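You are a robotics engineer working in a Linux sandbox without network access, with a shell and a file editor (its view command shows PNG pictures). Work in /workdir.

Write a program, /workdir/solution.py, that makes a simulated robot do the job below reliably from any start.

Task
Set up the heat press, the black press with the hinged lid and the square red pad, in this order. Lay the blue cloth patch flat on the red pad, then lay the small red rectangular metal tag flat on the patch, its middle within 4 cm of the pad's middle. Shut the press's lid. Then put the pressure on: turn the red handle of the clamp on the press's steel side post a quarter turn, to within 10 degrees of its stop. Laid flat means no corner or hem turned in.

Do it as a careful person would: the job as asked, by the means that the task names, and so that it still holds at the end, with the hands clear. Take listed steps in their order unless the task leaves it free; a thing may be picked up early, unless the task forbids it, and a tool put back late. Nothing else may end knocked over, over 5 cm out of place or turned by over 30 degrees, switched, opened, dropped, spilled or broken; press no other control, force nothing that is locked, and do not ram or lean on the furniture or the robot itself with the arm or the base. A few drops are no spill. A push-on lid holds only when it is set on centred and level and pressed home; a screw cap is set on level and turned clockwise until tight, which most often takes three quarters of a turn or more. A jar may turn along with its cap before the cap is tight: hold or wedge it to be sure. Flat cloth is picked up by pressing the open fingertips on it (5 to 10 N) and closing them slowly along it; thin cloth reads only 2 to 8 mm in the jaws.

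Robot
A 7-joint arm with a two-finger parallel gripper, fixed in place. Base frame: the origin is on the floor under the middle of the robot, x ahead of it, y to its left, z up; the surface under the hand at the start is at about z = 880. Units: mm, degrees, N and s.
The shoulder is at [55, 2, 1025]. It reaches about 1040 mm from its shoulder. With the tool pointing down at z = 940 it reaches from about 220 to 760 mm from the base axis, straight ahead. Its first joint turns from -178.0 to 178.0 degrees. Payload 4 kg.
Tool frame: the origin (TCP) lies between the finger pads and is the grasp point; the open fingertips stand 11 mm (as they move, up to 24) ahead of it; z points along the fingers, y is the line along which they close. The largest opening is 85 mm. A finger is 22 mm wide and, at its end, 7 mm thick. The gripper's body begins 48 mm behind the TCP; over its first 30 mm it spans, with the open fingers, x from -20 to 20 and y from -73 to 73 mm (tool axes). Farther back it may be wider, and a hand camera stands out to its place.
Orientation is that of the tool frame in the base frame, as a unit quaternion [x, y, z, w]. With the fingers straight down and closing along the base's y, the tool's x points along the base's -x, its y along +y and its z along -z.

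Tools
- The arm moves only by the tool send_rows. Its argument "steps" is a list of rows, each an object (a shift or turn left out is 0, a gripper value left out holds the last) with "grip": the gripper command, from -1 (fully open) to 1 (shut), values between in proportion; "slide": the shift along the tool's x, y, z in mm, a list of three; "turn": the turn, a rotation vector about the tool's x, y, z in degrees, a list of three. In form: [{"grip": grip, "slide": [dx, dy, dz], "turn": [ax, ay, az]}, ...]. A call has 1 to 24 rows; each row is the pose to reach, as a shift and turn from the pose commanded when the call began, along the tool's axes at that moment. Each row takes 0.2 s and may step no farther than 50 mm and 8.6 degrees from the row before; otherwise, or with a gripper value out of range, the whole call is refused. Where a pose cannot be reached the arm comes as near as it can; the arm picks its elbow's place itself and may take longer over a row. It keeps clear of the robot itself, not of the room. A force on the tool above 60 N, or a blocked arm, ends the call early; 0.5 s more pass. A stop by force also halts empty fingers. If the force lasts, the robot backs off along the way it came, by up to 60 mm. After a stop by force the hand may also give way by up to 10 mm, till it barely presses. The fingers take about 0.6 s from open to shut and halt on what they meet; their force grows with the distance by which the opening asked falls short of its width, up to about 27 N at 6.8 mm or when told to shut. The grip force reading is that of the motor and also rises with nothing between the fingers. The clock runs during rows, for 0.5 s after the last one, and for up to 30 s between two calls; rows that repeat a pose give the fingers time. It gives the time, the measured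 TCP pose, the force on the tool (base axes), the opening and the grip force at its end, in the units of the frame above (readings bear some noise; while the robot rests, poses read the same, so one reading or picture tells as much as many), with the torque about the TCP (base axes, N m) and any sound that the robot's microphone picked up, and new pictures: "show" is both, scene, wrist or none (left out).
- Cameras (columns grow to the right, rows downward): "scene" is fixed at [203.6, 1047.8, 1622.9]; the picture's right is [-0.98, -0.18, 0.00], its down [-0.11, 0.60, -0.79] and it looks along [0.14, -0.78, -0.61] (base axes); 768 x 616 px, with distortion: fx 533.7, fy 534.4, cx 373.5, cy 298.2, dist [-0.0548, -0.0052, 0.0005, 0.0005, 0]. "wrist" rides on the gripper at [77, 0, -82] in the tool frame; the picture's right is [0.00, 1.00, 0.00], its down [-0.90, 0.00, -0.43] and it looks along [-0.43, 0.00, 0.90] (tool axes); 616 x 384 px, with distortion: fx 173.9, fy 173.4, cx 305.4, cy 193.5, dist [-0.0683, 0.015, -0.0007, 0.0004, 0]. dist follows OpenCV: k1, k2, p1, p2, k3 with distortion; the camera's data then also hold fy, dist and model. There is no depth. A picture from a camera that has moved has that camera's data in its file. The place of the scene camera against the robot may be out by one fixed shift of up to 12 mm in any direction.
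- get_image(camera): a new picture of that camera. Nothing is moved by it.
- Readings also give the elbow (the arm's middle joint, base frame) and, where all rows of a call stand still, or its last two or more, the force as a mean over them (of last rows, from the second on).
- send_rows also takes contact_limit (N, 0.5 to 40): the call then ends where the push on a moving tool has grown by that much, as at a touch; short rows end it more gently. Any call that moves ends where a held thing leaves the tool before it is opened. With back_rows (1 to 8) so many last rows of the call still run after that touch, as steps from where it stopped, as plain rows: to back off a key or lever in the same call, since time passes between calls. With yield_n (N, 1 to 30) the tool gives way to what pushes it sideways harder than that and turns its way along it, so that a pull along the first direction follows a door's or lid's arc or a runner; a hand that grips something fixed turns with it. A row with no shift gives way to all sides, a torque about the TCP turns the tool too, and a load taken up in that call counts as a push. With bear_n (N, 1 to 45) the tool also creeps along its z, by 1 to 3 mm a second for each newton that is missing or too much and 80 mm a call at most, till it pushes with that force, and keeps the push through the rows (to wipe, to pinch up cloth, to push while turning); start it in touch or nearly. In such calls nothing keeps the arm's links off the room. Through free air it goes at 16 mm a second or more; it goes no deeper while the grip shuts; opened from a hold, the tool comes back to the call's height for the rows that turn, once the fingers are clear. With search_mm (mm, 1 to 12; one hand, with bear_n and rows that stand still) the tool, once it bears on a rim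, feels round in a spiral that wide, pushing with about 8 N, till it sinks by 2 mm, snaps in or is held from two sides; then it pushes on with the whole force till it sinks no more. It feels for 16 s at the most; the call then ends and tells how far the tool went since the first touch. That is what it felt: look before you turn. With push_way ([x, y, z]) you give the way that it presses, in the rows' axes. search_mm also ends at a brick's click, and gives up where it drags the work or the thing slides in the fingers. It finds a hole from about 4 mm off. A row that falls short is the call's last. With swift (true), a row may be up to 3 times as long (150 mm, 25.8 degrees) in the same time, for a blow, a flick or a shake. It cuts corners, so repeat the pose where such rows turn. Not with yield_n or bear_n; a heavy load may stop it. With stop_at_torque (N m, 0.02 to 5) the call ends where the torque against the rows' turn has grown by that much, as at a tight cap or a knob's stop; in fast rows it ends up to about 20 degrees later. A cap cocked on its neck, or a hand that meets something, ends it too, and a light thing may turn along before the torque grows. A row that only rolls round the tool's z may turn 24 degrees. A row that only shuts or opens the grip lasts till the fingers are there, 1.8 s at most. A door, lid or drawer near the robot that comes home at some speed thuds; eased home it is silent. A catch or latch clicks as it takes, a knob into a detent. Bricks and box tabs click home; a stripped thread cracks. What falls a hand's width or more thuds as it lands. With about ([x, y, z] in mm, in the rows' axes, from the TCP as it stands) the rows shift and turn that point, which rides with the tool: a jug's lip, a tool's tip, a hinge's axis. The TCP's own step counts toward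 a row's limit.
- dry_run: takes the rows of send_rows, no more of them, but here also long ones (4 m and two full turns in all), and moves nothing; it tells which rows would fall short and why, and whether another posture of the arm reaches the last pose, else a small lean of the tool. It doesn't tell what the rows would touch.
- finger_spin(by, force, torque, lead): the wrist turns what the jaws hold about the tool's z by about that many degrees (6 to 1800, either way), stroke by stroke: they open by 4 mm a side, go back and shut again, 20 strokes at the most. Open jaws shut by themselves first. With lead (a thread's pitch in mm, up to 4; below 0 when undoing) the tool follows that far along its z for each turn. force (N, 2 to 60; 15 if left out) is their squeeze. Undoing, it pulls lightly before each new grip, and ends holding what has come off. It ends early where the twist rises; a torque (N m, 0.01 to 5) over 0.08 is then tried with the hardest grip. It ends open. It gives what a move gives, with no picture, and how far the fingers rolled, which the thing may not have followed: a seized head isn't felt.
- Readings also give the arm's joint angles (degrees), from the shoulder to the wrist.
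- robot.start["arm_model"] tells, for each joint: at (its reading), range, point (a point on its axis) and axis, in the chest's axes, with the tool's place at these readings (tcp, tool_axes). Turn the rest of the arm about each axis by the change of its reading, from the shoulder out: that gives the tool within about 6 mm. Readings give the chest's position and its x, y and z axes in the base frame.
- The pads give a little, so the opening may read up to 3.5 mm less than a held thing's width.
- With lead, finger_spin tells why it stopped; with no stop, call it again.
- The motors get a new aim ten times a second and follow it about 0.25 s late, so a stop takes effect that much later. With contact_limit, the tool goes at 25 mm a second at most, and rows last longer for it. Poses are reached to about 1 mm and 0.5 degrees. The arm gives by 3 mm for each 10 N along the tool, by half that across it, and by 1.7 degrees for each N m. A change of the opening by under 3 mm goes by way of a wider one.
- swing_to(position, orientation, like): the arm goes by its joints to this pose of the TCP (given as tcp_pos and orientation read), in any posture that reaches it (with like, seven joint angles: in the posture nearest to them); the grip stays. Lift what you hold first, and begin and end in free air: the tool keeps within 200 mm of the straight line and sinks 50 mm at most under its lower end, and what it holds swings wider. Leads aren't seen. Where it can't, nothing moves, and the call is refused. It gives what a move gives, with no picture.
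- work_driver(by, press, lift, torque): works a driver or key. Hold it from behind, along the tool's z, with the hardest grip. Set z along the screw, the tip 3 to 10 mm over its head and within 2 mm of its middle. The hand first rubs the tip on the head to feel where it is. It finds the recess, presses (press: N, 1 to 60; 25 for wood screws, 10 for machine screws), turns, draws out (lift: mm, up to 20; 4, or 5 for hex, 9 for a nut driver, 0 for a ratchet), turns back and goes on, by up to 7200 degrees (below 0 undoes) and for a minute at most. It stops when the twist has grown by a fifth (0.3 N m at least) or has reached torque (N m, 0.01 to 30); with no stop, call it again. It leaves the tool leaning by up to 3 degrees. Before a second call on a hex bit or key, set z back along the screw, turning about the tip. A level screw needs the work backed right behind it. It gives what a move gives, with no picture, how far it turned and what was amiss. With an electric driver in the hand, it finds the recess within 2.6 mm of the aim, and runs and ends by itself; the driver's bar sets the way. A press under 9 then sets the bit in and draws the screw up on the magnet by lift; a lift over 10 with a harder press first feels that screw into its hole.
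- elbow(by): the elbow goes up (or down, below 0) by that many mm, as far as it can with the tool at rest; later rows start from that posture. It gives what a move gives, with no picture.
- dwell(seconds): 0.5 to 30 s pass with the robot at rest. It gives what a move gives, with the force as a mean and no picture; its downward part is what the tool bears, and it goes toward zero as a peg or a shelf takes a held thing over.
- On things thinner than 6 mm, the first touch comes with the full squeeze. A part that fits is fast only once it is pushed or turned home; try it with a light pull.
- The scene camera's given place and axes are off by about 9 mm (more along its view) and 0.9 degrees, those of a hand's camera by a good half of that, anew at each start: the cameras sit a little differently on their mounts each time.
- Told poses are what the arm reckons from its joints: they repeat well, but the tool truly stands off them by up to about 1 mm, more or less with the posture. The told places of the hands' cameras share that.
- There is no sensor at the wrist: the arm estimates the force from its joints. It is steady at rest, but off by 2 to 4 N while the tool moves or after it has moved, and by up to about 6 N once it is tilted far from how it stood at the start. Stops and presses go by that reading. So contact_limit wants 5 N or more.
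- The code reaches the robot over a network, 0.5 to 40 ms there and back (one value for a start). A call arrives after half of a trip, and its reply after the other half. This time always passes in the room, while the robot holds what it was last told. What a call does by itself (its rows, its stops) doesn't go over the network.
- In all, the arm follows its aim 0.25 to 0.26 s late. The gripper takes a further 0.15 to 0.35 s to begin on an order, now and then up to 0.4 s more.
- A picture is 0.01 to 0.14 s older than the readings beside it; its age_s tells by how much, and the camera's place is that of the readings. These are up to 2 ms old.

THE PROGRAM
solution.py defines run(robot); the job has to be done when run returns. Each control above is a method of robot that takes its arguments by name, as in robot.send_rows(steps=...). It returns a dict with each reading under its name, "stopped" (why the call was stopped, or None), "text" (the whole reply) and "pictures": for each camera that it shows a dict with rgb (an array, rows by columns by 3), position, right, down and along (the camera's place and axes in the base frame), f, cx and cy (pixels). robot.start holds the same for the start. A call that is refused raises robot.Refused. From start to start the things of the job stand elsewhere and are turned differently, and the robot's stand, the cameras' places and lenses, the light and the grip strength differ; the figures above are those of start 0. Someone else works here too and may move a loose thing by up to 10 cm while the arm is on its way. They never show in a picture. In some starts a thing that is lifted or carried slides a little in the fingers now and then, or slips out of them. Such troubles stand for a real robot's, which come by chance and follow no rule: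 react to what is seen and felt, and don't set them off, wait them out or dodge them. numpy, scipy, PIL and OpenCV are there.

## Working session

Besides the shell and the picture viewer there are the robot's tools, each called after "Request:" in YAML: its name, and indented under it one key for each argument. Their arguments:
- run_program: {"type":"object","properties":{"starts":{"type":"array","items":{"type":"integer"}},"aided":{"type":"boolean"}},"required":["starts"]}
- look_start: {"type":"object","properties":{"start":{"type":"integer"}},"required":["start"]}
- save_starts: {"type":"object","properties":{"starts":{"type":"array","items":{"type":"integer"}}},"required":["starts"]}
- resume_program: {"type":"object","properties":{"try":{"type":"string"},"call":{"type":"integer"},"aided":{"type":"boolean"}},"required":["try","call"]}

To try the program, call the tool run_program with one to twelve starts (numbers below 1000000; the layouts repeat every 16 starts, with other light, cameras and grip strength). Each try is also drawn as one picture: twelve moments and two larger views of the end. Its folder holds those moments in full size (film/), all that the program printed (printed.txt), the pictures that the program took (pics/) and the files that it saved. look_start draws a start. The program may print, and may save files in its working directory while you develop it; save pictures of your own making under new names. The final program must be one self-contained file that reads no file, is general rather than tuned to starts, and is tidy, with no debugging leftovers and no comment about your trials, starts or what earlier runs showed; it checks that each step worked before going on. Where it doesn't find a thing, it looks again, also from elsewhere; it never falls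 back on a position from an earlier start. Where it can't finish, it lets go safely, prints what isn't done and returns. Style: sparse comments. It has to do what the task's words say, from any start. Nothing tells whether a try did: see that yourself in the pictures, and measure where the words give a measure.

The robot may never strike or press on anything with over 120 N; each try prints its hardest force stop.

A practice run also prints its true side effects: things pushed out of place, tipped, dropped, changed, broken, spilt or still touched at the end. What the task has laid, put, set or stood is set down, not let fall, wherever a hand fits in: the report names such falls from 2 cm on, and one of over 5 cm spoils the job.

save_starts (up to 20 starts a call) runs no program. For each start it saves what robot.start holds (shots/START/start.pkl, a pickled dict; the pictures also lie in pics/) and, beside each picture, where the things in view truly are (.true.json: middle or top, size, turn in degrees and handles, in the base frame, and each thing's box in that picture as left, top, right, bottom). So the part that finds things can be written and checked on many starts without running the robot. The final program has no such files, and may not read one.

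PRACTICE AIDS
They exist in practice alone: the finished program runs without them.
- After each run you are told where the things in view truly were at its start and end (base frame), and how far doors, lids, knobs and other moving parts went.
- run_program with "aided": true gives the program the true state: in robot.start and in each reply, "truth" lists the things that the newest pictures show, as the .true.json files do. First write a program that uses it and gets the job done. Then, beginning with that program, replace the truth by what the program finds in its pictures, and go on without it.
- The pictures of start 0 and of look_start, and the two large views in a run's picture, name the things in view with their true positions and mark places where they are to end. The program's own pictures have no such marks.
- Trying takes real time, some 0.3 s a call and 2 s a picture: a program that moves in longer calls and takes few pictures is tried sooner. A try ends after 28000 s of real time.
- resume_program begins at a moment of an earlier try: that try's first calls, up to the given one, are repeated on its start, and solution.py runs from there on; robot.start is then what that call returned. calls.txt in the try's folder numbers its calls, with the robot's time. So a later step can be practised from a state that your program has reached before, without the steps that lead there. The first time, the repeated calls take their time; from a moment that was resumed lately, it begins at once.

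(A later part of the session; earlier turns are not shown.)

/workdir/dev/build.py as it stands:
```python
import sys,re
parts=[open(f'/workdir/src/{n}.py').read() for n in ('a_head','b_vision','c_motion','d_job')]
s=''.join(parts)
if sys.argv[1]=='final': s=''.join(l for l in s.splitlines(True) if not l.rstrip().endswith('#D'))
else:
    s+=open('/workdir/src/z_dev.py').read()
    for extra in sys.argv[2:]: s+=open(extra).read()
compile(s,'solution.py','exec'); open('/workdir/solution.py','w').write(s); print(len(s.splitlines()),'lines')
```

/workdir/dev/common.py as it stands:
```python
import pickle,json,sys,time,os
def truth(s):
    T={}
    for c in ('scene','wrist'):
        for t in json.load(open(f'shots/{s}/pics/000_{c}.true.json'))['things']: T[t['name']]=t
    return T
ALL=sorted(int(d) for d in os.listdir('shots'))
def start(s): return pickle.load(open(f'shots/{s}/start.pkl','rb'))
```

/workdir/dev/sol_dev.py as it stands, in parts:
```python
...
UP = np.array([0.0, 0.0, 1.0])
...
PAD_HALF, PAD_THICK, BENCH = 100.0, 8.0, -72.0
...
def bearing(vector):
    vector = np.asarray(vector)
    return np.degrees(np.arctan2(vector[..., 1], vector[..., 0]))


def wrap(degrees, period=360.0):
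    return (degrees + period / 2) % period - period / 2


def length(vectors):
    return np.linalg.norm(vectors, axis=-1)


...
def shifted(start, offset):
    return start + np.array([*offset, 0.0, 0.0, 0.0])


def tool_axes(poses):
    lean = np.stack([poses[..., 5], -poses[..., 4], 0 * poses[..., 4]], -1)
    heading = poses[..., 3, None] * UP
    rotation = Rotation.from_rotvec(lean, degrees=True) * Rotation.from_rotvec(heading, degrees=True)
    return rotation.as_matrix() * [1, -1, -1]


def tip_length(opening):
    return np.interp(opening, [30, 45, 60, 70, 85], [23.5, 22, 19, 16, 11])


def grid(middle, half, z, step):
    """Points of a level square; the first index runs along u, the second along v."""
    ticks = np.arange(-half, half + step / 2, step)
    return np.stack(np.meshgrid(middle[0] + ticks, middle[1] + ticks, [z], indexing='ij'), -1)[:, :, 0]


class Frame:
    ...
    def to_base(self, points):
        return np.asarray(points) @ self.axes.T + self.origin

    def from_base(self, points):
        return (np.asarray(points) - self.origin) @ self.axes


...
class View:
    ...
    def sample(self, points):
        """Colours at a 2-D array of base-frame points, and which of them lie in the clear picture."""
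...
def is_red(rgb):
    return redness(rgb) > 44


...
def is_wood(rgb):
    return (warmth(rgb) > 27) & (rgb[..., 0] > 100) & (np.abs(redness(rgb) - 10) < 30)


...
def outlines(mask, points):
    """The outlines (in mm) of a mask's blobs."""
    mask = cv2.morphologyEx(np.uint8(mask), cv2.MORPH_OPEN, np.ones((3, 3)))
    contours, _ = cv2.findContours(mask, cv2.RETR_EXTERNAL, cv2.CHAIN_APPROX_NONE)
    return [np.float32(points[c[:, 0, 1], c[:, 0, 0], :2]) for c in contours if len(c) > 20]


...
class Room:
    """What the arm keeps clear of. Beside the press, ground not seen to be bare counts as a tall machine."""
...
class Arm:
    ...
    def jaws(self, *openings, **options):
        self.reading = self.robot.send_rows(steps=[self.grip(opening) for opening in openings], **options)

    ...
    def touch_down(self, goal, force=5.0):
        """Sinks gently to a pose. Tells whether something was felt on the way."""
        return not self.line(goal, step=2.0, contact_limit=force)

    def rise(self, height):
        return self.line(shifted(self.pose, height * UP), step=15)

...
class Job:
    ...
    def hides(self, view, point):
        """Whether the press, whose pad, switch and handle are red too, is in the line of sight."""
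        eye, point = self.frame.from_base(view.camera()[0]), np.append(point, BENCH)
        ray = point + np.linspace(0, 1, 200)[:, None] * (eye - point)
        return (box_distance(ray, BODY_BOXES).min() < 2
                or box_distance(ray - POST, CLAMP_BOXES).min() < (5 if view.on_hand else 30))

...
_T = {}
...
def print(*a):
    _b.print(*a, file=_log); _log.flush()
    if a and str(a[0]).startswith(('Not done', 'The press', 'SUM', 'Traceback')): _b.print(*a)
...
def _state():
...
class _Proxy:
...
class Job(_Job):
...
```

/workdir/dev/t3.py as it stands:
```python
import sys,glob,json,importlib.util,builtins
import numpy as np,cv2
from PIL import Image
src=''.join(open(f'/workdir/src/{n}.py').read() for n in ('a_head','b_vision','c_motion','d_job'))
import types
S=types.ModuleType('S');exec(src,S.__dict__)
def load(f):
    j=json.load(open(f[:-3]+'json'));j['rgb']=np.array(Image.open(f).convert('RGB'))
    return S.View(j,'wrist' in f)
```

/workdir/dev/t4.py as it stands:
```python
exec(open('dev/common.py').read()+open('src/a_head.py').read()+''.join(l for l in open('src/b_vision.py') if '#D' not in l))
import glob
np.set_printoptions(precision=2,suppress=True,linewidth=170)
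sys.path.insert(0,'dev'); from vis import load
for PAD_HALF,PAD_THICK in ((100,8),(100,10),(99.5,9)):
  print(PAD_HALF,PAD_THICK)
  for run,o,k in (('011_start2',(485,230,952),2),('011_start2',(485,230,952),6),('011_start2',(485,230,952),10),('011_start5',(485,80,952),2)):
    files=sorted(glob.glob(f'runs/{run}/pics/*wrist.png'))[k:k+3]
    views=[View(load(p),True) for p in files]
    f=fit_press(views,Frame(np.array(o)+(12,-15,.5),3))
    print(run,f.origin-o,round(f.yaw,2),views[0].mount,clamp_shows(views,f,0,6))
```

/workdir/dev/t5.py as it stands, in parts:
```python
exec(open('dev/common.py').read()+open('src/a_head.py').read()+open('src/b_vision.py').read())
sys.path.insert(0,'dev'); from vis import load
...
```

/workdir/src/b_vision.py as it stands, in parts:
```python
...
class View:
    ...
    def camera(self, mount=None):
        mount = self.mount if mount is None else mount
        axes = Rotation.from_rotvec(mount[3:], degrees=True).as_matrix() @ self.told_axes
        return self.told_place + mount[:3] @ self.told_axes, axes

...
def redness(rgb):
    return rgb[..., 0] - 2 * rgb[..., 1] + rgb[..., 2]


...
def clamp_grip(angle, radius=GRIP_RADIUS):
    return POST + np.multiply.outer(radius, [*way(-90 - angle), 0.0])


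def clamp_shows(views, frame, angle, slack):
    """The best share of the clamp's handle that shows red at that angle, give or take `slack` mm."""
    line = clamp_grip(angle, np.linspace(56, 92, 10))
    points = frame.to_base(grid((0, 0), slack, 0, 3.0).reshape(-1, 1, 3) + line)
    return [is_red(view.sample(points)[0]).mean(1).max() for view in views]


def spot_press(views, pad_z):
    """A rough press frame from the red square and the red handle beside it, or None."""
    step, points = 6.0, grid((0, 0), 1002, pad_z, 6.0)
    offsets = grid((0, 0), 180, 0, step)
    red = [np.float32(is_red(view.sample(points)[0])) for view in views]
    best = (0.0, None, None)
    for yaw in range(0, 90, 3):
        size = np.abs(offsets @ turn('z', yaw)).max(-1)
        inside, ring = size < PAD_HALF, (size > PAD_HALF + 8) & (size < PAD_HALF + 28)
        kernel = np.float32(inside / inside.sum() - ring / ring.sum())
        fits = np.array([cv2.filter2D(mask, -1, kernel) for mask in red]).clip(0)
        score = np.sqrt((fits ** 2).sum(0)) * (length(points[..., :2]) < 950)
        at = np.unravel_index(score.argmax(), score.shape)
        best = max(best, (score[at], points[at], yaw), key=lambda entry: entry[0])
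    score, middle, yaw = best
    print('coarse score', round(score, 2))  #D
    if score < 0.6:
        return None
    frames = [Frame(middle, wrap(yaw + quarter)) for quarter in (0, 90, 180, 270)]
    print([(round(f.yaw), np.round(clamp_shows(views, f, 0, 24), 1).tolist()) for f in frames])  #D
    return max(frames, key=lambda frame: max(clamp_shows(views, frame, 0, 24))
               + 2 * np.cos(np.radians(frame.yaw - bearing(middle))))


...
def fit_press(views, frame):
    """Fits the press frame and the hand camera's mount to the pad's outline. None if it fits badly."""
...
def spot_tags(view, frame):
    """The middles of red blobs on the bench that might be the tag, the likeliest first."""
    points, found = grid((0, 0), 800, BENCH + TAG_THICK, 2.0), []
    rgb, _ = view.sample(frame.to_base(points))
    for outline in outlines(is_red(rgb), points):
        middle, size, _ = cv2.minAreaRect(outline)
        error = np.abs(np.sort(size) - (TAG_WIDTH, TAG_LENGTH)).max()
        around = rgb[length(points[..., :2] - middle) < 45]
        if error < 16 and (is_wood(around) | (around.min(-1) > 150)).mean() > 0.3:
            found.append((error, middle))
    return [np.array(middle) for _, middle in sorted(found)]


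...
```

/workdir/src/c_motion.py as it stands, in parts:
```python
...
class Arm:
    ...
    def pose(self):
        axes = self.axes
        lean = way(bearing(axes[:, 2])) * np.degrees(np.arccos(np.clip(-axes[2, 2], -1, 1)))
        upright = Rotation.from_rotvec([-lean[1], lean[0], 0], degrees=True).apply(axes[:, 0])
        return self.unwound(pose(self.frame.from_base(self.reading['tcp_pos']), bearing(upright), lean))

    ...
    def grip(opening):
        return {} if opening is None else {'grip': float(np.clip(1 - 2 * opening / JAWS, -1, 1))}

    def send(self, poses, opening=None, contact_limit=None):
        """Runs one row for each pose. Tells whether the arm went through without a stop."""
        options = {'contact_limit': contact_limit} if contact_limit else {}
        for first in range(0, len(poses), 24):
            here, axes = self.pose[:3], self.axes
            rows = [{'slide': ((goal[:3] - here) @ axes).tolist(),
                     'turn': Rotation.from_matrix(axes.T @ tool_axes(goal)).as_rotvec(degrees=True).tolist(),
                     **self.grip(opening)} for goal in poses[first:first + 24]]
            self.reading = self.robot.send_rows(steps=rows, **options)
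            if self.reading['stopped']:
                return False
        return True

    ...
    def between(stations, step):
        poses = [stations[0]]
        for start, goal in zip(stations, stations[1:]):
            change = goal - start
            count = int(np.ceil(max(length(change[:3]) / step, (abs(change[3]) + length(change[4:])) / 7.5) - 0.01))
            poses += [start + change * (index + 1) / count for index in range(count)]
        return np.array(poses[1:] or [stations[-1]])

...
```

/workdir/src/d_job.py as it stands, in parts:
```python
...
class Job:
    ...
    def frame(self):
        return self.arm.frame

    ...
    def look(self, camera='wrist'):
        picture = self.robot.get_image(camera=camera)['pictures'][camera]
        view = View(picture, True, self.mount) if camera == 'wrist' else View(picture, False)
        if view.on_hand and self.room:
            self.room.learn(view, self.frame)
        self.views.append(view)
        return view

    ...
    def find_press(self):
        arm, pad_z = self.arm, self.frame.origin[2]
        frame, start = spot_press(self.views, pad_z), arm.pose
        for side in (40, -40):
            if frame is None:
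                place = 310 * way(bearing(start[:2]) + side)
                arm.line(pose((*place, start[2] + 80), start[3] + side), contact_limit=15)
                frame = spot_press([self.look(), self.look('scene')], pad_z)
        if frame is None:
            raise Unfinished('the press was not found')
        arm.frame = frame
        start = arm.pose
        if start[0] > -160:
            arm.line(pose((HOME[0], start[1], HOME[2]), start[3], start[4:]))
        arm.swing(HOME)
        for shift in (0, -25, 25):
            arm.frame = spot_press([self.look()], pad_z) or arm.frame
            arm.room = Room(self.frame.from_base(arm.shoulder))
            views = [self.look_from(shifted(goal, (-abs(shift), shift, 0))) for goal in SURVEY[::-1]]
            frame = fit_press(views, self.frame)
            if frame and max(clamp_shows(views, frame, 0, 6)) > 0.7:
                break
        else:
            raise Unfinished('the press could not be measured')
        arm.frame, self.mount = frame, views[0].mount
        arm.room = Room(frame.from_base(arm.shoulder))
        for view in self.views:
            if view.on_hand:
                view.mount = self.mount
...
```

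```bash
cd /workdir && ls shots | tr '\n' ' '; ls shots/100 shots/100/pics; python3 -c "
import json;j=json.load(open('shots/100/pics/000_scene.true.json'));print(str(j)[:700])"
cat > /tmp/b.py <<'EOF'
exec(open('/workdir/dev/t3.py').read())
import os
for s in sorted(os.listdir('/workdir/shots'),key=int):
    d=f'/workdir/shots/{s}/pics/'
    T=json.load(open(d+'000_scene.true.json'));T=T if isinstance(T,list) else list(T.values())[0]
    T={t['name']:t for t in T}
    p=T['heat press pad'];fr=S.Frame(p['top'],p['yaw']+90)
    tag=fr.from_base(T['red aluminium tag']['centre'])[:2] if 'red aluminium tag' in T else np.array([9e3,0])
    v=load(d+'000_scene.png');sh=fr.from_base([55,0,1025])
    points=S.grid((0,0),800,S.BENCH+2,2.0);rgb,_=v.sample(fr.to_base(points));out=[]
    for o in S.outlines(S.is_red(rgb),points):
        m,size,_=cv2.minAreaRect(o);e=np.abs(np.sort(size)-(30,60)).max()
        ar=rgb[S.length(points[...,:2]-m)<45];sur=(S.is_wood(ar)|(ar.min(-1)>150)).mean()
        if e<16 and sur>0.3 and S.length(m-sh[:2])<950 and not S.Job.hides(type('J',(),{'frame':fr})(),v,np.array(m)):
            out.append(f"{'T' if S.length(tag-m)<35 else 'x'}({m[0]:.0f},{m[1]:.0f}) e{e:.0f} s{sur:.2f}")
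    print(s,tag.round(),*out)
EOF
python3 /tmp/b.py
```

```text
0 1 10 100 101 102 103 104 105 106 107 108 109 11 110 111 112 113 114 115 116 117 118 119 12 120 121 122 123 124 125 126 127 128 129 13 130 131 132 133 134 135 136 137 138 139 14 15 2 3 4 5 6 7 8 9 shots/100:
pics
start.pkl

shots/100/pics:
000_scene.json
000_scene.png
000_scene.true.json
000_wrist.json
000_wrist.png
000_wrist.true.json
{'time_s': 0.0, 'things': [{'name': 'blue cloth patch', 'centre': [324.0, 397.0, 883.0], 'corners': [[274.0, 451.0, 883.0], [274.0, 352.0, 886.0], [372.0, 344.0, 884.0], [372.0, 443.0, 885.0]], 'top_z': 886.0, 'own_corners': [[274.0, 451.0, 883.0], [274.0, 352.0, 886.0], [372.0, 344.0, 884.0], [372.0, 443.0, 885.0]], 'lies_open': 1.0, 'box': [223, 427, 307, 504]}, {'name': 'heat press pad', 'top': [535.0, 230.0, 952.0], 'size': [180.0, 180.0], 'yaw': -90.0}, {'name': 'red aluminium tag', 'centre': [307.0, 558.0, 881.0], 'size': [60.0, 30.0, 2.0], 'yaw': 96.0, 'tilt': 0, 'foot_top_z': [880.0, 882.0], 'box': [129, 498, 179, 532]}, {'name': 'heat press lid', 'centre': [630.0, 230.0, 1102.0], 'hTraceback (most recent call last):
  File "/tmp/b.py", line 6, in <module>
    T={t['name']:t for t in T}
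                            ^
TypeError: 'float' object is not iterable
```

```bash
cd /workdir && sed -i "s/;T=T if isinstance(T,list) else list(T.values())\[0\]/['things']/" /tmp/b.py && python3 /tmp/b.py
```

```text
0 [-89. 437.] T(-94,429) e3 s0.58 x(-189,464) e15 s0.73
1 [-122.  380.] T(-134,350) e4 s0.67 x(-196,441) e14 s0.75
2 [-94. 278.] T(-100,270) e3 s0.66
3 [-103.  402.] T(-88,397) e5 s0.65 x(-168,468) e14 s0.73
4 [-228.  328.] T(-225,341) e4 s0.60
5 [-228.  261.] T(-218,271) e2 s0.66
6 [ 16. 260.] T(34,255) e2 s0.63
7 [-57. 226.] T(-49,224) e5 s0.66 x(-178,468) e15 s0.77
8 [-260.  441.] T(-256,430) e3 s0.67
9 [-98. 252.] T(-84,253) e3 s0.49 x(-159,-776) e13 s0.41
10 [-137.  349.] T(-129,334) e4 s0.59 x(-178,454) e15 s0.68
11 [-114.  233.] T(-110,251) e2 s0.68
12 [-156.  281.] T(-149,283) e2 s0.69
13 [-105.  402.] T(-97,386) e8 s0.61 x(-176,457) e15 s0.72
14 [-13. 190.] T(-23,183) e2 s0.68
15 [-127.  439.] T(-151,457) e3 s0.67
100 [-228.  328.] x(-167,474) e14 s0.75 T(-209,329) e5 s0.63
101 [-228.  261.] T(-220,266) e2 s0.67
102 [ 16. 260.] T(-4,248) e1 s0.68 x(-208,457) e14 s0.70
103 [-57. 226.] T(-68,224) e3 s0.68 x(-198,466) e15 s0.73
104 [-260.  441.] T(-274,447) e6 s0.64
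105 [-98. 252.] T(-120,268) e12 s0.60
106 [-137.  349.] T(-160,336) e4 s0.58 x(-210,456) e14 s0.66
107 [-114.  233.] T(-117,234) e0 s0.53
108 [-156.  281.] T(-165,292) e3 s0.68
109 [-105.  402.] T(-125,413) e6 s0.61
110 [-13. 190.] T(-16,187) e4 s0.59
111 [-127.  439.] T(-116,456) e2 s0.69
112 [-89. 437.] T(-82,426) e3 s0.64 x(-178,459) e14 s0.82
113 [-122.  380.] T(-108,396) e3 s0.68 x(-171,487) e15 s0.77
114 [-94. 278.] T(-112,251) e1 s0.59
115 [-103.  402.] T(-111,408) e3 s0.66 x(-193,476) e14 s0.81
116 [-228.  328.] x(-215,470) e15 s0.54 T(-260,338) e2 s0.63
117 [-228.  261.] T(-214,265) e2 s0.66
118 [ 16. 260.] T(18,272) e4 s0.66
119 [-57. 226.] T(-36,216) e5 s0.66
120 [-260.  441.] x(-177,472) e15 s0.74 T(-253,442) e3 s0.64
121 [-98. 252.] T(-92,268) e5 s0.68 x(-180,491) e14 s0.71
122 [-137.  349.] T(-140,337) e2 s0.63
123 [-114.  233.] T(-122,205) e2 s0.68
124 [-156.  281.] T(-162,285) e3 s0.68
125 [-105.  402.] T(-100,408) e4 s0.65
126 [-13. 190.] T(-23,190) e4 s0.67
127 [-127.  439.] T(-123,426) e2 s0.68
128 [-89. 437.] T(-98,437) e4 s0.58
129 [-122.  380.] T(-129,393) e1 s0.70
130 [-94. 278.] T(-95,271) e3 s0.64
131 [-103.  402.] T(-82,419) e4 s0.65 x(-165,488) e14 s0.69
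132 [-228.  328.] x(-174,473) e14 s0.66 T(-216,326) e5 s0.58
133 [-228.  261.] x(-175,487) e16 s0.50 T(-230,286) e2 s0.67
134 [ 16. 260.] T(-5,278) e3 s0.67
135 [-57. 226.] T(-41,225) e4 s0.66
136 [-260.  441.] T(-269,422) e4 s0.69
137 [-98. 252.] T(-89,234) e3 s0.67 x(-160,-730) e9 s0.80
138 [-137.  349.] T(-121,368) e5 s0.56 x(-170,492) e14 s0.75
139 [-114.  233.] T(-107,252) e0 s0.71
```

```bash
cd /workdir && cat dev/h_resume.py | head -40; python3 - <<'EOF'
import glob,re
for f in sorted(glob.glob('/workdir/runs/0[12]*/log.txt')):
    L=open(f).read().split('\n')
    last=None
    for i,l in enumerate(L):
        if l.startswith('  grasp'): last=l
        if l.startswith('  touch') and last:
            nxt=[x for x in L[i+1:i+5] if x.startswith('[')]
            o=[re.search(r'o=([\d.]+)',x).group(1) for x in nxt[:3] if 'o=' in x]
            F=re.search(r'F=(\[.*?\])',L[i-1])
            g=re.search(r'\] (-?\d+) (\d+\.?\d*)',last)
            print(f.split('/')[3][:12],g and g.groups(),'dz',l.split()[1:][-4 if l.split()[-1]!=']' else -5],F and F.group(1),o); last=None
EOF
```

```text
_pob = Job.patch_on_bench
def _first(s):
    if s.flat_patch is None:
        s.flat_patch = Patch(np.array([-211., 167]), 0, np.float32(np.vstack([np.linspace(a, b, 100) for a, b in (((-261,117),(-161,117)),((-161,117),(-161,217)),((-161,217),(-261,217)),((-261,217),(-261,117)))])), 10300, np.array([134., 145]), BENCH)
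        s.lays = 1
        Job.lay_patch, keep = (lambda s, p, q: setattr(Job, 'lay_patch', keep)), Job.lay_patch
        return s.flat_patch
    return _pob(s)
Job.patch_on_bench = _first
def _fp(job):
    arm = job.arm; p = _T['heat press pad']; arm.frame = Frame(p['top'], p['yaw'] + 90); job.mount = np.array(MOUNT)
    arm.room = Room(arm.frame.from_base(arm.shoulder)); job.views = []; job.look(); [job.look_from(g) for g in SURVEY[::-1]]
Job.find_press = _fp
def _over(s): raise Unfinished('test over')
Job.shut_lid = _over
012_start2 None dz -3.3 [1 0 1] ['49.7', '47.9', '60.1']
012_start2 None dz -1.2 [ 1 -1  0] ['44.3', '29.5', '29.5']
012_start5 None dz -1. [1 2 1] ['44.4', '29.6', '29.6']
012_start6 None dz -1.7 [-1  0  3] ['44.4', '16.8', '18.0']
012_start6 None dz -3.9 [-1  1  2] ['59.6', '59.6', '59.6']
013_start0 ('-24', '68.0') dz -0. [-2  0  0] ['59.5', '59.5', '59.5']
013_start0 ('-29', '44.0') dz 1.8 [-1  0 -1] ['30.4', '30.4', '30.4']
013_start0 ('-29', '44.0') dz 0.9 [-3  1  1] ['43.9', '29.5', '29.5']
013_start13 ('-24', '44.0') dz -0.7 [0 0 0] ['44.0', '29.6', '29.6']
013_start14 ('-14', '74.0') dz -1.7 [-1 -2  2] ['59.6', '59.6', '59.6']
013_start15 ('35', '44.0') dz 2.5 [0 0 0] ['44.9', '29.5', '29.5']
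013_start2 ('-19', '74.0') dz -2.1 [-1  0  0] ['59.8', '59.8', '49.0']
013_start2 ('-19', '74.0') dz -1.8 [0 0 0] ['59.8', '59.8', '47.9']
013_start2 ('-19', '44.0') dz 1.4 [ 0 -2  1] ['29.9', '29.9', '29.9']
013_start2 ('-19', '44.0') dz 1.4 [ 0 -1  2] ['29.9', '29.9', '29.9']
013_start2 ('-19', '44.0') dz 0.8 [ 0  0 -1] ['44.3', '29.5', '28.4']
013_start2 ('-19', '44.0') dz 0.5 [0 0 0] ['44.3', '29.5', '29.5']
013_start8 ('-19', '44.0') dz -1.1 [ 2 -2  2] ['44.4', '29.6', '29.6']
014_start1 ('35', '44.0') dz 0.3 [4 0 2] ['43.6', '29.5', '29.5']
014_start10 ('-19', '74.0') dz -1.1 [2 0 2] ['59.6', '58.4', '48.8']
014_start10 ('-19', '74.0') dz -0.9 [ 3 -1  2] ['59.6', '59.6', '48.8']
014_start10 ('-19', '44.0') dz 1.5 [1 1 1] ['43.6', '29.6', '29.6']
014_start10 ('-14', '74.0') dz -1.4 [ 0 -1  0] ['60.0', '60.0', '60.0']
014_start11 ('-19', '74.0') dz -2.2 [0 0 1] ['59.6', '59.6', '59.6']
014_start12 ('-19', '44.0') dz -0.5 [0 0 2] ['44.0', '29.5', '29.5']
014_start3 ('-19', '44.0') dz 1. [-1  0  2] ['43.6', '29.7', '29.7']
014_start4 ('-19', '74.0') dz -2.9 [ 0 -2  0] ['59.6', '59.6', '59.6']
014_start7 ('-19', '74.0') dz -2. [-2  1  1] ['59.5', '59.5', '59.5']
014_start9 ('-19', '74.0') dz -1.5 [0 0 1] ['59.7', '59.7', '59.7']
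015_start19 ('-19', '44.0') dz -1.6 [ 0 -1  0] ['44.0', '29.6', '29.6']
015_start19 ('-19', '74.0') dz -3.6 [-1  2  1] ['59.2', '59.2']
015_start19 ('-19', '44.0') dz -0.9 [ 1  2 -3] ['43.7', '29.6', '29.6']
015_start24 ('-24', '44.0') dz 0.9 [2 0 1] ['43.9', '29.7', '29.7']
015_start24 ('-19', '68.0') dz 9.5 [ 0 -2  2] ['48.8', '60.5', '60.7']
015_start24 ('35', '68.0') dz 1.4 [ 0 -2  1] ['60.0', '60.0']
015_start24 ('35', '44.0') dz 4.6 [1 4 4] ['43.2', '17.2', '41.6']
015_start24 ('24', '44.0') dz 1.1 [ 0 -2  2] ['43.9', '29.7', '29.7']
015_start29 ('-24', '44.0') dz -1.7 [0 2 1] ['44.5', '29.6', '29.6']
015_start29 ('-19', '44.0') dz -1.9 [0 1 2] ['44.5', '29.6', '29.6']
015_start29 ('-19', '44.0') dz -1.9 [0 1 2] ['44.5', '29.6', '29.6']
019_start17 ('35', '44.0') dz 2. [1 0 2] ['43.9', '29.9', '29.9']
019_start17 ('-19', '44.0') dz 0.2 [0 2 3] ['17.7', '42.4', '42.4']
019_start17 ('-24', '44.0') dz 0.1 [0 1 0] ['19.5', '41.6', '41.6']
019_start17 ('-19', '74.0') dz -3.8 [-1  0  2] ['60.1', '60.1']
019_start22 ('-19', '68.0') dz 16.3 [0 0 1] ['48.4', '60.1', '60.3']
019_start22 ('-19', '68.0') dz 16.1 [0 1 1] ['48.1', '59.5', '60.1']
019_start22 ('-19', '68.0') dz 16.2 [-1 -1  1] ['48.1', '60.1', '60.1']
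019_start25 ('-19', '74.0') dz -2.5 [ 1 -3  3] ['59.5', '59.5']
019_start25 ('-14', '44.0') dz -0.8 [ 0 -2  0] ['44.5', '29.6', '29.6']
019_start25 ('-19', '44.0') dz -2.1 [ 1 -2  2] ['29.6', '29.6']
019_start30 ('-14', '74.0') dz -2. [ 0 -1  2] ['59.6', '59.6']
019_start30 ('-19', '74.0') dz -0.9 [ 1 -1  3] ['48.0', '60.4', '60.4']
019_start30 ('-19', '74.0') dz -1.1 [ 0 -1  2] ['49.2', '62.0', '62.0']
019_start30 ('-19', '74.0') dz -0.8 [ 0 -2  3] ['48.8', '61.2', '61.2']
019_start30 ('-19', '74.0') dz -1.4 [-1 -2  2] ['48.8', '60.8', '60.8']
019_start30 ('-24', '74.0') dz -0.3 [ 0 -1  3] ['48.8', '61.2', '61.2']
023_start18 ('29', '74.0') dz -0.2 [0 1 2] ['59.6', '59.6']
023_start22 ('-14', '44.0') dz -0.9 [ 0 -1  1] ['44.5', '29.6', '29.6']
023_start26 ('-29', '74.0') dz -0.8 [0 2 0] ['59.5', '59.5']
023_start31 ('35', '44.0') dz 1. [2 0 1] ['44.0', '30.0', '29.7']
024_start22 ('14', '44.0') dz -1.3 [ 1 -2  3] ['43.9', '29.6', '18.7']
024_start22 ('14', '44.0') dz -1.1 [ 0 -1  3] ['43.9', '29.6', '29.6']
024_start22 ('-19', '74.0') dz -3.3 [-1  0  2] ['59.5', '59.5']
024_start22 ('-19', '44.0') dz -0.9 [0 0 2] ['43.9', '29.1', '29.6']
026_start22 ('-19', '44.0') dz -2.8 [ 1 -2  2] ['29.6', '29.6']
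027_start30 ('-24', '44.0') dz -3.4 [-1 -1  3] ['30.0', '30.0']
028_start20 ('-19', '74.0') dz -2.4 [ 0 -1  0] ['59.5', '59.5']
028_start20 ('-19', '44.0') dz 0.3 [0 1 1] ['44.5', '29.6', '29.6']
028_start20 ('-19', '44.0') dz 0.7 [ 0 -1  2] ['44.5', '29.6', '29.6']
028_start20 ('-19', '44.0') dz 0.2 [ 0 -1  3] ['44.5', '29.6', '29.6']
028_start23 ('-14', '44.0') dz -0.8 [-1 -2  2] ['43.7', '29.7', '29.7']
028_start23 ('-14', '44.0') dz -0.9 [ 1 -1  3] ['43.9', '29.7', '29.7']
028_start23 ('-14', '74.0') dz -3.2 [-1 -1  1] ['59.6', '59.6']
028_start28 ('-19', '44.0') dz 0.9 [-1 -1  1] ['44.5', '29.6', '29.6']
028_start28 ('-19', '74.0') dz -0.9 [0 0 1] ['59.7', '59.7']
028_start28 ('-14', '44.0') dz 0.7 [-1 -1  2] ['44.5', '29.6', '29.6']
028_start45 ('-24', '44.0') dz 3.7 [ 0 -1  2] ['44.4', '29.7', '29.7']
```

```bash
cd /workdir && python3 - <<'EOF'
p='src/b_vision.py'
s=open(p).read()
old=s[s.index('def clamp_shows'):s.index('def spot_press')]
new='''def clamp_shows(view, frame, slack):
    """How well a slim red bar shows at the open clamp's handle, give or take `slack` mm.

    Red alone won't do, as the lid mirrors the pad."""
    line = clamp_grip(0, np.linspace(56, 92, 10))
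    points = frame.to_base(grid((0, 0), slack, 0, 3.0).reshape(-1, 1, 3) + line)
    aside = np.cross(frame.axes[:, 1], view.camera()[0] - points.mean((0, 1)))
    on, left, right = (is_red(view.sample(points + offset * aside / length(aside))[0]) for offset in (0, -20, 20))
    return (on & ~left & ~right).mean(1).max()


'''
s=s.replace(old,new)
s=s.replace('''def spot_press(views, pad_z):
    """A rough press frame from the red square and the red handle beside it, or None."""''','''def spot_press(views, all_views, pad_z):
    """A rough press frame, or None: the red square in `views`, its front told by the handle in any view."""''')
s=s.replace('''    print([(round(f.yaw), np.round(clamp_shows(views, f, 0, 24), 1).tolist()) for f in frames])  #D
    return max(frames, key=lambda frame: max(clamp_shows(views, frame, 0, 24))
''','''    print([(round(f.yaw), [round(float(clamp_shows(v, f, 30)), 1) for v in all_views]) for f in frames])  #D
    return max(frames, key=lambda frame: max(clamp_shows(view, frame, 30) for view in all_views)
''')
s=s.replace('''        if error < 16 and (is_wood(around) | (around.min(-1) > 150)).mean() > 0.3:''','''        if error < 16 and length(middle) < 660 and (is_wood(around) | (around.min(-1) > 150)).mean() > 0.3:''')
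s=s.replace('''"""The middles of red blobs on the bench that might be the tag, the likeliest first."""''','''"""The middles of red blobs on the bench round the press that might be the tag, the likeliest first."""''')
open(p,'w').write(s)

p='src/d_job.py'
s=open(p).read()
s=s.replace("spot_press(self.views, pad_z), arm.pose","spot_press(self.views, self.views, pad_z), arm.pose")
s=s.replace("spot_press([self.look(), self.look('scene')], pad_z)","spot_press([self.look(), self.look('scene')], self.views, pad_z)")
s=s.replace("spot_press([self.look()], pad_z) or","spot_press([self.look()], self.views, pad_z) or")
s=s.replace("if frame and max(clamp_shows(views, frame, 0, 6)) > 0.7:","if frame and max(clamp_shows(view, frame, 6) for view in views) > 0.7:")
open(p,'w').write(s)

p='src/c_motion.py'
s=open(p).read()
old=s[s.index('        """Runs one row for each pose.'):s.index("            self.reading = self.robot.send_rows(steps=rows, **options)")]
new='''        """Runs one row for each pose. Tells whether the arm went through without a stop or falling far short."""
        options = {'contact_limit': contact_limit} if contact_limit else {}
        for first in range(0, len(poses), 22):
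            here, axes, part = self.pose, self.axes, poses[first:first + 22]
            here[3] = part[0][3] + wrap(here[3] - part[0][3])
            lead_in = self.between([here, part[0]], 45)
            if len(lead_in) > 3:
                return False
            rows = [{'slide': ((goal[:3] - here[:3]) @ axes).tolist(),
                     'turn': Rotation.from_matrix(axes.T @ tool_axes(goal)).as_rotvec(degrees=True).tolist(),
                     **self.grip(opening)} for goal in (*lead_in, *part[1:])]
'''
s=s.replace(old,new)
open(p,'w').write(s)
EOF
cat > /tmp/c.py <<'EOF'
exec(open('/workdir/dev/t3.py').read())
import os,re
from multiprocessing import Pool
S.print=lambda *a:None
def truth(s):
    T={t['name']:t for t in json.load(open(f'/workdir/shots/{s%16}/pics/000_scene.true.json'))['things']}
    p=T['heat press pad'];return S.Frame(p['top'],p['yaw']+90)
def ev(views,allv,tr):
    f=S.spot_press(views,allv,952)
    if f is None: return 'NONE'
    sc=[max(S.clamp_shows(v,S.Frame(f.origin,f.yaw+q),30) for v in allv) for q in (0,90,180,270)]
    tot=[sc[i]+2*np.cos(np.radians(f.yaw+90*i-S.bearing(f.origin))) for i in range(4)]
    return f"e{S.length((f.origin-tr.origin)[:2]):.0f} y{S.wrap(f.yaw-tr.yaw):.0f} {np.round(sc,1).tolist()} m{tot[0]-max(tot[1:]):.1f}"
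def one(d):
    s=int(re.search(r'(\d+)$',d).group(1));tr=truth(s)
    st=[load(d+'/pics/000_scene.png'),load(d+'/pics/000_wrist.png')]
    out=[d.split('/')[-1],ev(st,st,tr)]
    w=sorted(glob.glob(d+'/pics/*_wrist.png'))
    if len(w)>4:
        h=load(w[1]);out.append('| '+ev([h],st+[h],tr))
        vs=[load(x) for x in w[2:5]];g=S.fit_press(vs,tr)
        out.append('| '+(str([round(float(max(S.clamp_shows(v,S.Frame(g.origin,g.yaw+q),6) for v in vs)),1) for q in (0,90,180,270)]) if g else 'nofit'))
    return ' '.join(out)
ds=[d for r in ('012','013','014','015','019','023','028','031','032') for d in sorted(glob.glob(f'/workdir/runs/{r}_start*'))]
ds2=sorted(glob.glob('/workdir/shots/1??'))
with Pool(4) as p:
    R=p.map(one,ds);R2=p.map(one,ds2)
import collections
for r in R:
    m=[float(x) for x in re.findall(r'm(-?[\d.]+)',r)]
    if min(m)<1.5 or not re.search(r'\| \[1.0, 0.[0-3], 0.[0-3], 0.[0-3]\]',r) or max(abs(int(x)) for x in re.findall(r'y(-?\d+)',r))>3: print(r)
print(len(R),'runs')
for r in R2:
    m=[float(x) for x in re.findall(r'm(-?[\d.]+)',r)]
    if not m or min(m)<1.5 or max(abs(int(x)) for x in re.findall(r'y(-?\d+)',r))>3: print(r)
print(len(R2),'shots')
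EOF
nproc; time OMP_NUM_THREADS=1 python3 /tmp/c.py
```

```text
2
013_start14 e12 y0 [1.0, 0.0, 0.0, 0.0] m1.9 | e14 y0 [1.0, 0.4, 0.0, 0.0] m1.4 | [1.0, 0.0, 0.0, 0.0]
014_start11 e9 y0 [1.0, 0.4, 0.0, 0.2] m1.5 | e15 y0 [1.0, 0.5, 0.0, 0.2] m1.4 | [1.0, 0.0, 0.0, 0.0]
015_start19 e2 y0 [1.0, 0.7, 0.0, 0.0] m1.4 | e2 y0 [1.0, 0.7, 0.0, 0.0] m1.4 | [1.0, 0.0, 0.0, 0.0]
019_start17 e10 y0 [1.0, 0.7, 0.0, 0.0] m1.4 | e17 y0 [1.0, 0.7, 0.0, 0.2] m1.5 | [1.0, 0.0, 0.0, 0.0]
019_start30 e41 y0 [1.0, 0.7, 0.0, 0.0] m1.0 | e14 y0 [1.0, 0.7, 0.0, 0.0] m1.1 | [1.0, 0.3, 0.0, 0.0]
028_start20 e10 y0 [1.0, 0.7, 0.0, 0.3] m1.3 | e4 y0 [1.0, 0.7, 0.0, 0.3] m1.3 | [1.0, 0.0, 0.0, 0.0]
031_start202 e11 y0 [1.0, 0.7, 0.0, 0.4] m1.3 | e9 y0 [1.0, 0.7, 0.2, 0.0] m1.4 | [1.0, 0.0, 0.0, 0.0]
032_start209 e4 y0 [1.0, 0.8, 0.0, 0.0] m1.3 | e4 y0 [1.0, 0.8, 0.0, 0.0] m1.3 | [1.0, 0.0, 0.0, 0.0]
032_start210 e12 y0 [1.0, 0.9, 0.2, 0.0] m1.0 | e4 y0 [1.0, 0.7, 0.2, 0.3] m1.2 | [1.0, 0.0, 0.0, 0.0]
032_start211 e28 y0 [1.0, 0.7, 0.2, 0.2] m1.5 | e5 y0 [1.0, 0.9, 0.0, 0.0] m1.2 | [1.0, 0.4, 0.0, 0.0]
48 runs
108 e23 y0 [1.0, 0.5, 0.0, 0.6] m1.3
112 e2 y0 [1.0, 0.6, 0.0, 0.0] m1.4
114 e22 y0 [1.0, 0.6, 0.0, 0.0] m1.4
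115 e8 y0 [1.0, 0.9, 0.1, 0.0] m1.1
128 e12 y0 [1.0, 0.6, 0.0, 0.0] m1.3
134 e38 y0 [1.0, 0.5, 0.0, 0.0] m1.4
136 e11 y0 [1.0, 0.7, 0.6, 0.0] m1.4
137 e11 y0 [1.0, 0.6, 0.0, 0.3] m1.4
138 e15 y0 [1.0, 0.6, 0.0, 0.4] m1.4
40 shots
real	0m44.840s
user	1m26.492s
sys	0m0.739s
```

```bash
cd /workdir && python3 - <<'EOF'
p='src/b_vision.py'
s=open(p).read()
s=s.replace('''    on, left, right = (is_red(view.sample(points + offset * aside / length(aside))[0]) for offset in (0, -20, 20))
    return (on & ~left & ~right).mean(1).max()
''','''    on, left, right = (view.sample(points + offset * aside / length(aside))[0] for offset in (0, -20, 20))
    return (is_red(on) & (redness(on) - np.maximum(redness(left), redness(right)) > 30)).mean(1).max()
''')
open(p,'w').write(s)
EOF
sed -i 's/min(m)<1.5/min(m)<1.6/g' /tmp/c.py; OMP_NUM_THREADS=1 python3 /tmp/c.py
```

```text
014_start11 e9 y0 [1.0, 0.2, 0.0, 0.2] m1.7 | e15 y0 [1.0, 0.4, 0.0, 0.2] m1.5 | [1.0, 0.0, 0.0, 0.0]
019_start30 e41 y0 [1.0, 0.6, 0.0, 0.0] m1.1 | e14 y0 [1.0, 0.6, 0.0, 0.0] m1.2 | [1.0, 0.0, 0.0, 0.0]
031_start202 e11 y0 [1.0, 0.5, 0.0, 0.4] m1.5 | e9 y0 [1.0, 0.5, 0.2, 0.0] m1.6 | [1.0, 0.0, 0.0, 0.0]
48 runs
112 e2 y0 [1.0, 0.5, 0.0, 0.0] m1.5
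114 e22 y0 [1.0, 0.5, 0.0, 0.0] m1.5
115 e8 y0 [1.0, 0.5, 0.0, 0.0] m1.5
128 e12 y0 [1.0, 0.4, 0.0, 0.0] m1.5
134 e38 y0 [1.0, 0.4, 0.0, 0.0] m1.5
136 e11 y0 [1.0, 0.6, 0.6, 0.0] m1.5
40 shots
```

```bash
cd /workdir && cp /tmp/c.py dev/t4.py && cat > dev/h_probe.py <<'EOF'

def run(robot):
    r = _Proxy(robot); job = Job(r); arm = job.arm
    p = _T.get('heat press pad', {'top': [485, 230, 952], 'yaw': -90}); arm.frame = Frame(p['top'], p['yaw'] + 90)
    arm.room = Room(arm.frame.from_base(arm.shoulder))
    def show(name):
        ps = arm.pose; ax = arm.axes
        cs = [(ps[:3] + ax @ (x, y * arm.opening / 2, tip_length(arm.opening))) - (0, 0, BENCH) for x in (-8, 8) for y in (-1, 1)]
        print('SUM', name, ps.round(1), 'o', arm.opening, 'F', arm.reading['wrist_force'], 'low corners', np.round(sorted(cs, key=lambda c: c[2])[:2], 1).tolist(), _state(), arm.reading.get('stopped'))
    show('start'); job.look(); show('look')
    arm.touch_down(shifted(arm.pose, -21 * UP)); show('touch')
    arm.rise(-1.5); show('press')
    arm.jaws(32, 25, 18); show('shut')
    job.look()
EOF
python3 dev/build.py dev dev/h_probe.py
```

```text
1118 lines
```

Request:
resume_program:
  try: "031_start204"
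  call: 40
  aided: true

```text
start 204: the program ran to its end; ended at 82 s after 5 calls; force stops 0; side effects: tag red is still touched; picture: runs/033_start204/film.png
truly, at the start (base frame, mm): blue cloth patch middle [274.0, 397.0, 883.0], its own corners [[224.0, 451.0, 883.0], [224.0, 352.0, 886.0], [322.0, 344.0, 884.0], [322.0, 443.0, 885.0]], 100% lying open; heat press pad top [485.0, 230.0, 952.0], turned -90.0 degrees; red aluminium tag middle [329.0, 511.0, 881.0], turned -67.0 degrees; heat press lid middle [580.0, 230.0, 1102.0], turned to 70.0 degrees (shut 0.0, open 70.0); heat press clamp lever middle [426.0, 69.0, 1014.0], turned to 0.0 degrees (shut 0.0, open 90.0); heat press clamp sleeve middle [430.0, 114.0, 1024.0], slid to -0.0 (shut 0.0, open 10.0); scrap granulator lid middle [524.0, -160.0, 1106.0], turned to -0.0 degrees (shut 0.0, open 100.0); swarf brush middle [400.0, 30.0, 897.0], turned -90.0 degrees; scrap granulator front roller middle [517.0, -160.0, 1033.0], turned to -0.0 degrees (shut 0.0, open 360.0); scrap granulator rear roller middle [542.0, -160.0, 1033.0], turned to -0.0 degrees (shut 0.0, open 360.0); heat press power switch middle [367.0, 145.0, 915.0], turned to -0.0 degrees (shut 0.0, open 24.0); red failed print middle [290.0, -125.0, 893.0], turned -88.0 degrees; heat press heat dial middle [362.0, 210.0, 917.0], turned to 0.0 degrees (shut 0.0, open 240.0); scrap granulator flake box middle [521.0, -160.0, 915.0], slid to 0.0 (shut 0.0, open 100.0); yellow failed print middle [290.0, -175.0, 893.0], turned -87.0 degrees; failed prints tray middle [290.0, -200.0, 889.0], turned -90.0 degrees
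truly, at the end (base frame, mm): blue cloth patch middle [479.0, 228.0, 955.0], its own corners [[433.0, 286.0, 955.0], [425.0, 187.0, 958.0], [523.0, 171.0, 956.0], [531.0, 270.0, 957.0]], 100% lying open; heat press pad top [485.0, 230.0, 952.0], turned -90.0 degrees; red aluminium tag middle [328.0, 511.0, 881.0], turned -66.0 degrees; heat press lid middle [580.0, 230.0, 1102.0], turned to 70.0 degrees (shut 0.0, open 70.0); heat press clamp lever middle [426.0, 69.0, 1014.0], turned to 0.0 degrees (shut 0.0, open 90.0); teal button badge middle [300.0, 580.0, 883.0], turned -90.0 degrees; yellow button badge middle [300.0, 640.0, 883.0], turned -90.0 degrees; red button badge middle [300.0, 700.0, 883.0], turned -90.0 degrees; badge press ram middle [490.0, 600.0, 1036.0], slid to -0.0 (shut 0.0, open 43.0); white cloth patch middle [274.0, 267.0, 883.0], its own corners [[224.0, 321.0, 884.0], [224.0, 222.0, 883.0], [322.0, 214.0, 883.0], [323.0, 313.0, 883.0]], 100% lying open; badge press lever middle [486.0, 560.0, 1146.0], turned to -0.0 degrees (shut 0.0, open 80.0); heat press heat dial middle [362.0, 210.0, 917.0], turned to 0.0 degrees (shut 0.0, open 240.0); heat press middle [510.0, 227.0, 967.0], turned -90.0 degrees; heat press power switch middle [367.0, 145.0, 915.0], turned to -0.0 degrees (shut 0.0, open 24.0); heat press clamp sleeve middle [430.0, 114.0, 1024.0], slid to -0.0 (shut 0.0, open 10.0)
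truly, parts that move: heat press lid turns from 0 (shut) to 70 (open) degrees: 70 at the start, 70 to 70 on the way, 70 at the end; heat press clamp lever turns from 0 (shut) to 90 (open) degrees: 0 at the start, 0 to 0 on the way, 0 at the end; heat press clamp sleeve slides from 0 (shut) to 10 (open) mm: -0 at the start, -0 to -0 on the way, -0 at the end; scrap granulator lid turns from 0 (shut) to 100 (open) degrees: -0 at the start, -0 to -0 on the way, -0 at the end; scrap granulator front roller turns from 0 (shut) to 360 (open) degrees: -0 at the start, -0 to -0 on the way, -0 at the end; scrap granulator rear roller turns from 0 (shut) to 360 (open) degrees: -0 at the start, -0 to -0 on the way, -0 at the end; heat press power switch turns from 0 (shut) to 24 (open) degrees: -0 at the start, -0 to -0 on the way, -0 at the end; heat press heat dial turns from 0 (shut) to 240 (open) degrees: 0 at the start, 0 to 0 on the way, 0 at the end
SUM start [-156.3  281.1  -39.9  113.7    7.6  -17.5] o 44.4 F [-0.7, -1.7, -0.1] low corners [[-136.2, 290.4, 8.6], [-176.8, 272.5, 8.7]] C[-6,-2,3]1.0 T[-156,281,-71]y-67t0 L70.0 K0.0 None
SUM look [-156.3  281.1  -39.9  113.7    7.6  -17.5] o 44.4 F [-0.7, -1.7, -0.1] low corners [[-136.2, 290.4, 8.6], [-176.8, 272.5, 8.7]] C[-6,-2,3]1.0 T[-156,281,-71]y-67t0 L70.0 K0.0 None
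SUM touch [-156.4  281.9  -48.1  113.8    7.6  -17.5] o 44.4 F [-0.5, -0.9, 0.6] low corners [[-136.3, 291.2, 0.4], [-176.9, 273.2, 0.5]] C[-6,-2,3]1.0 T[-156,281,-71]y-67t0 L70.0 K0.0 stopped in row 7: the force on the tool changed by as much as was asked; the commanded pose now lies on the row's line, as far along as the tool got
SUM press [-156.4  281.9  -48.1  113.7    7.6  -17.4] o 44.4 F [-0.8, -1.7, 3.2] low corners [[-176.9, 273.3, 0.4], [-136.2, 291.2, 0.4]] C[-6,-2,3]1.0 T[-156,281,-71]y-67t0 L70.0 K0.0 None
SUM shut [-157.7  282.   -46.4  113.9    7.6  -17.2] o 29.7 F [-0.9, -1.4, 3.8] low corners [[-171.3, 276.0, 0.8], [-144.1, 288.0, 0.8]] C[-6,-2,3]1.0 T[-157,281,-71]y-66t0 L70.0 K0.0 None
```

```bash
cd /workdir && sed -n 41,45p runs/031_start204/calls.txt | tr '\n' ';'; sed -n 65,72p runs/031_start204/calls.txt | tr '\n' ';'; cat runs/033_start204/calls.txt | tail -5 | tr '\n' ';'; python3 - <<'EOF'
s=open('/workdir/dev/h_probe.py').read()
s=s[:s.index("    show('start')")]+"""    show('start')
    if arm.opening < 55: arm.rise(-1.5); show('press'); arm.jaws(32, 25, 18)
    else: arm.jaws(62, 55, 48)
    show('shut'); job.look(); show('look')
"""
open('/workdir/dev/h_probe.py','w').write(s)
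EOF
python3 dev/build.py dev dev/h_probe.py
```

```text
41 79.3 s send_rows;42 80.0 s send_rows;43 82.5 s send_rows;44 84.1 s send_rows;45 86.4 s send_rows;65 117.1 s get_image;66 119.0 s send_rows;67 119.8 s send_rows;68 122.5 s send_rows;69 123.6 s send_rows;70 127.6 s send_rows;71 128.5 s send_rows;72 129.9 s send_rows;41 77.4 s get_image;42 79.4 s send_rows;43 80.1 s send_rows;44 82.2 s send_rows;45 82.2 s get_image;1117 lines
```

Request:
resume_program:
  try: "031_start204"
  call: 41
  aided: true

```text
start 204: the program ran to its end; ended at 82 s after 3 calls; force stops 0; side effects: tag red is still touched; picture: runs/034_start204/film.png
truly, at the start (base frame, mm): blue cloth patch middle [274.0, 397.0, 883.0], its own corners [[224.0, 451.0, 883.0], [224.0, 352.0, 886.0], [322.0, 344.0, 884.0], [322.0, 443.0, 885.0]], 100% lying open; heat press pad top [485.0, 230.0, 952.0], turned -90.0 degrees; red aluminium tag middle [329.0, 511.0, 881.0], turned -67.0 degrees; heat press lid middle [580.0, 230.0, 1102.0], turned to 70.0 degrees (shut 0.0, open 70.0); heat press clamp lever middle [426.0, 69.0, 1014.0], turned to 0.0 degrees (shut 0.0, open 90.0); heat press clamp sleeve middle [430.0, 114.0, 1024.0], slid to -0.0 (shut 0.0, open 10.0); scrap granulator lid middle [524.0, -160.0, 1106.0], turned to -0.0 degrees (shut 0.0, open 100.0); swarf brush middle [400.0, 30.0, 897.0], turned -90.0 degrees; scrap granulator front roller middle [517.0, -160.0, 1033.0], turned to -0.0 degrees (shut 0.0, open 360.0); scrap granulator rear roller middle [542.0, -160.0, 1033.0], turned to -0.0 degrees (shut 0.0, open 360.0); heat press power switch middle [367.0, 145.0, 915.0], turned to -0.0 degrees (shut 0.0, open 24.0); red failed print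 middle [290.0, -125.0, 893.0], turned -88.0 degrees; heat press heat dial middle [362.0, 210.0, 917.0], turned to 0.0 degrees (shut 0.0, open 240.0); scrap granulator flake box middle [521.0, -160.0, 915.0], slid to 0.0 (shut 0.0, open 100.0); yellow failed print middle [290.0, -175.0, 893.0], turned -87.0 degrees; failed prints tray middle [290.0, -200.0, 889.0], turned -90.0 degrees
truly, at the end (base frame, mm): blue cloth patch middle [479.0, 228.0, 955.0], its own corners [[433.0, 286.0, 955.0], [425.0, 187.0, 958.0], [523.0, 171.0, 956.0], [531.0, 270.0, 957.0]], 100% lying open; heat press pad top [485.0, 230.0, 952.0], turned -90.0 degrees; red aluminium tag middle [329.0, 511.0, 881.0], turned -67.0 degrees; heat press lid middle [580.0, 230.0, 1102.0], turned to 70.0 degrees (shut 0.0, open 70.0); heat press clamp lever middle [426.0, 69.0, 1014.0], turned to 0.0 degrees (shut 0.0, open 90.0); teal button badge middle [300.0, 580.0, 883.0], turned -90.0 degrees; yellow button badge middle [300.0, 640.0, 883.0], turned -90.0 degrees; red button badge middle [300.0, 700.0, 883.0], turned -90.0 degrees; badge press ram middle [490.0, 600.0, 1036.0], slid to -0.0 (shut 0.0, open 43.0); white cloth patch middle [274.0, 267.0, 883.0], its own corners [[224.0, 321.0, 884.0], [224.0, 222.0, 883.0], [322.0, 214.0, 883.0], [323.0, 313.0, 883.0]], 100% lying open; badge press lever middle [486.0, 560.0, 1146.0], turned to -0.0 degrees (shut 0.0, open 80.0); heat press heat dial middle [362.0, 210.0, 917.0], turned to 0.0 degrees (shut 0.0, open 240.0); heat press middle [510.0, 227.0, 967.0], turned -90.0 degrees; heat press power switch middle [367.0, 145.0, 915.0], turned to -0.0 degrees (shut 0.0, open 24.0); heat press clamp sleeve middle [430.0, 114.0, 1024.0],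 slid to -0.0 (shut 0.0, open 10.0)
truly, parts that move: heat press lid turns from 0 (shut) to 70 (open) degrees: 70 at the start, 70 to 70 on the way, 70 at the end; heat press clamp lever turns from 0 (shut) to 90 (open) degrees: 0 at the start, 0 to 0 on the way, 0 at the end; heat press clamp sleeve slides from 0 (shut) to 10 (open) mm: -0 at the start, -0 to -0 on the way, -0 at the end; scrap granulator lid turns from 0 (shut) to 100 (open) degrees: -0 at the start, -0 to -0 on the way, -0 at the end; scrap granulator front roller turns from 0 (shut) to 360 (open) degrees: -0 at the start, -0 to -0 on the way, -0 at the end; scrap granulator rear roller turns from 0 (shut) to 360 (open) degrees: -0 at the start, -0 to -0 on the way, -0 at the end; heat press power switch turns from 0 (shut) to 24 (open) degrees: -0 at the start, -0 to -0 on the way, -0 at the end; heat press heat dial turns from 0 (shut) to 240 (open) degrees: 0 at the start, 0 to 0 on the way, 0 at the end
SUM start [-156.4  281.9  -47.9  113.9    7.6  -17.4] o 44.4 F [-0.5, -1.0, 0.6] low corners [[-136.3, 291.2, 0.6], [-176.9, 273.2, 0.7]] C[-6,-2,3]1.0 T[-156,281,-71]y-67t0 L70.0 K0.0 stopped in row 7: the force on the tool changed by as much as was asked; the commanded pose now lies on the row's line, as far along as the tool got
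SUM press [-156.4  281.9  -48.   113.7    7.6  -17.4] o 44.4 F [-0.7, -1.6, 3.0] low corners [[-176.9, 273.3, 0.5], [-136.2, 291.2, 0.5]] C[-6,-2,3]1.0 T[-156,281,-71]y-67t0 L70.0 K0.0 None
SUM shut [-157.2  282.6  -46.2  113.9    7.7  -17.1] o 29.7 F [0.0, -0.4, 4.0] low corners [[-170.7, 276.6, 0.9], [-143.6, 288.7, 1.0]] C[-6,-2,3]1.0 T[-156,281,-71]y-67t0 L70.0 K0.0 None
SUM look [-157.2  282.6  -46.2  113.9    7.7  -17.1] o 29.7 F [0.0, -0.4, 4.0] low corners [[-170.7, 276.6, 0.9], [-143.6, 288.7, 1.0]] C[-6,-2,3]1.0 T[-156,281,-71]y-67t0 L70.0 K0.0 None
```

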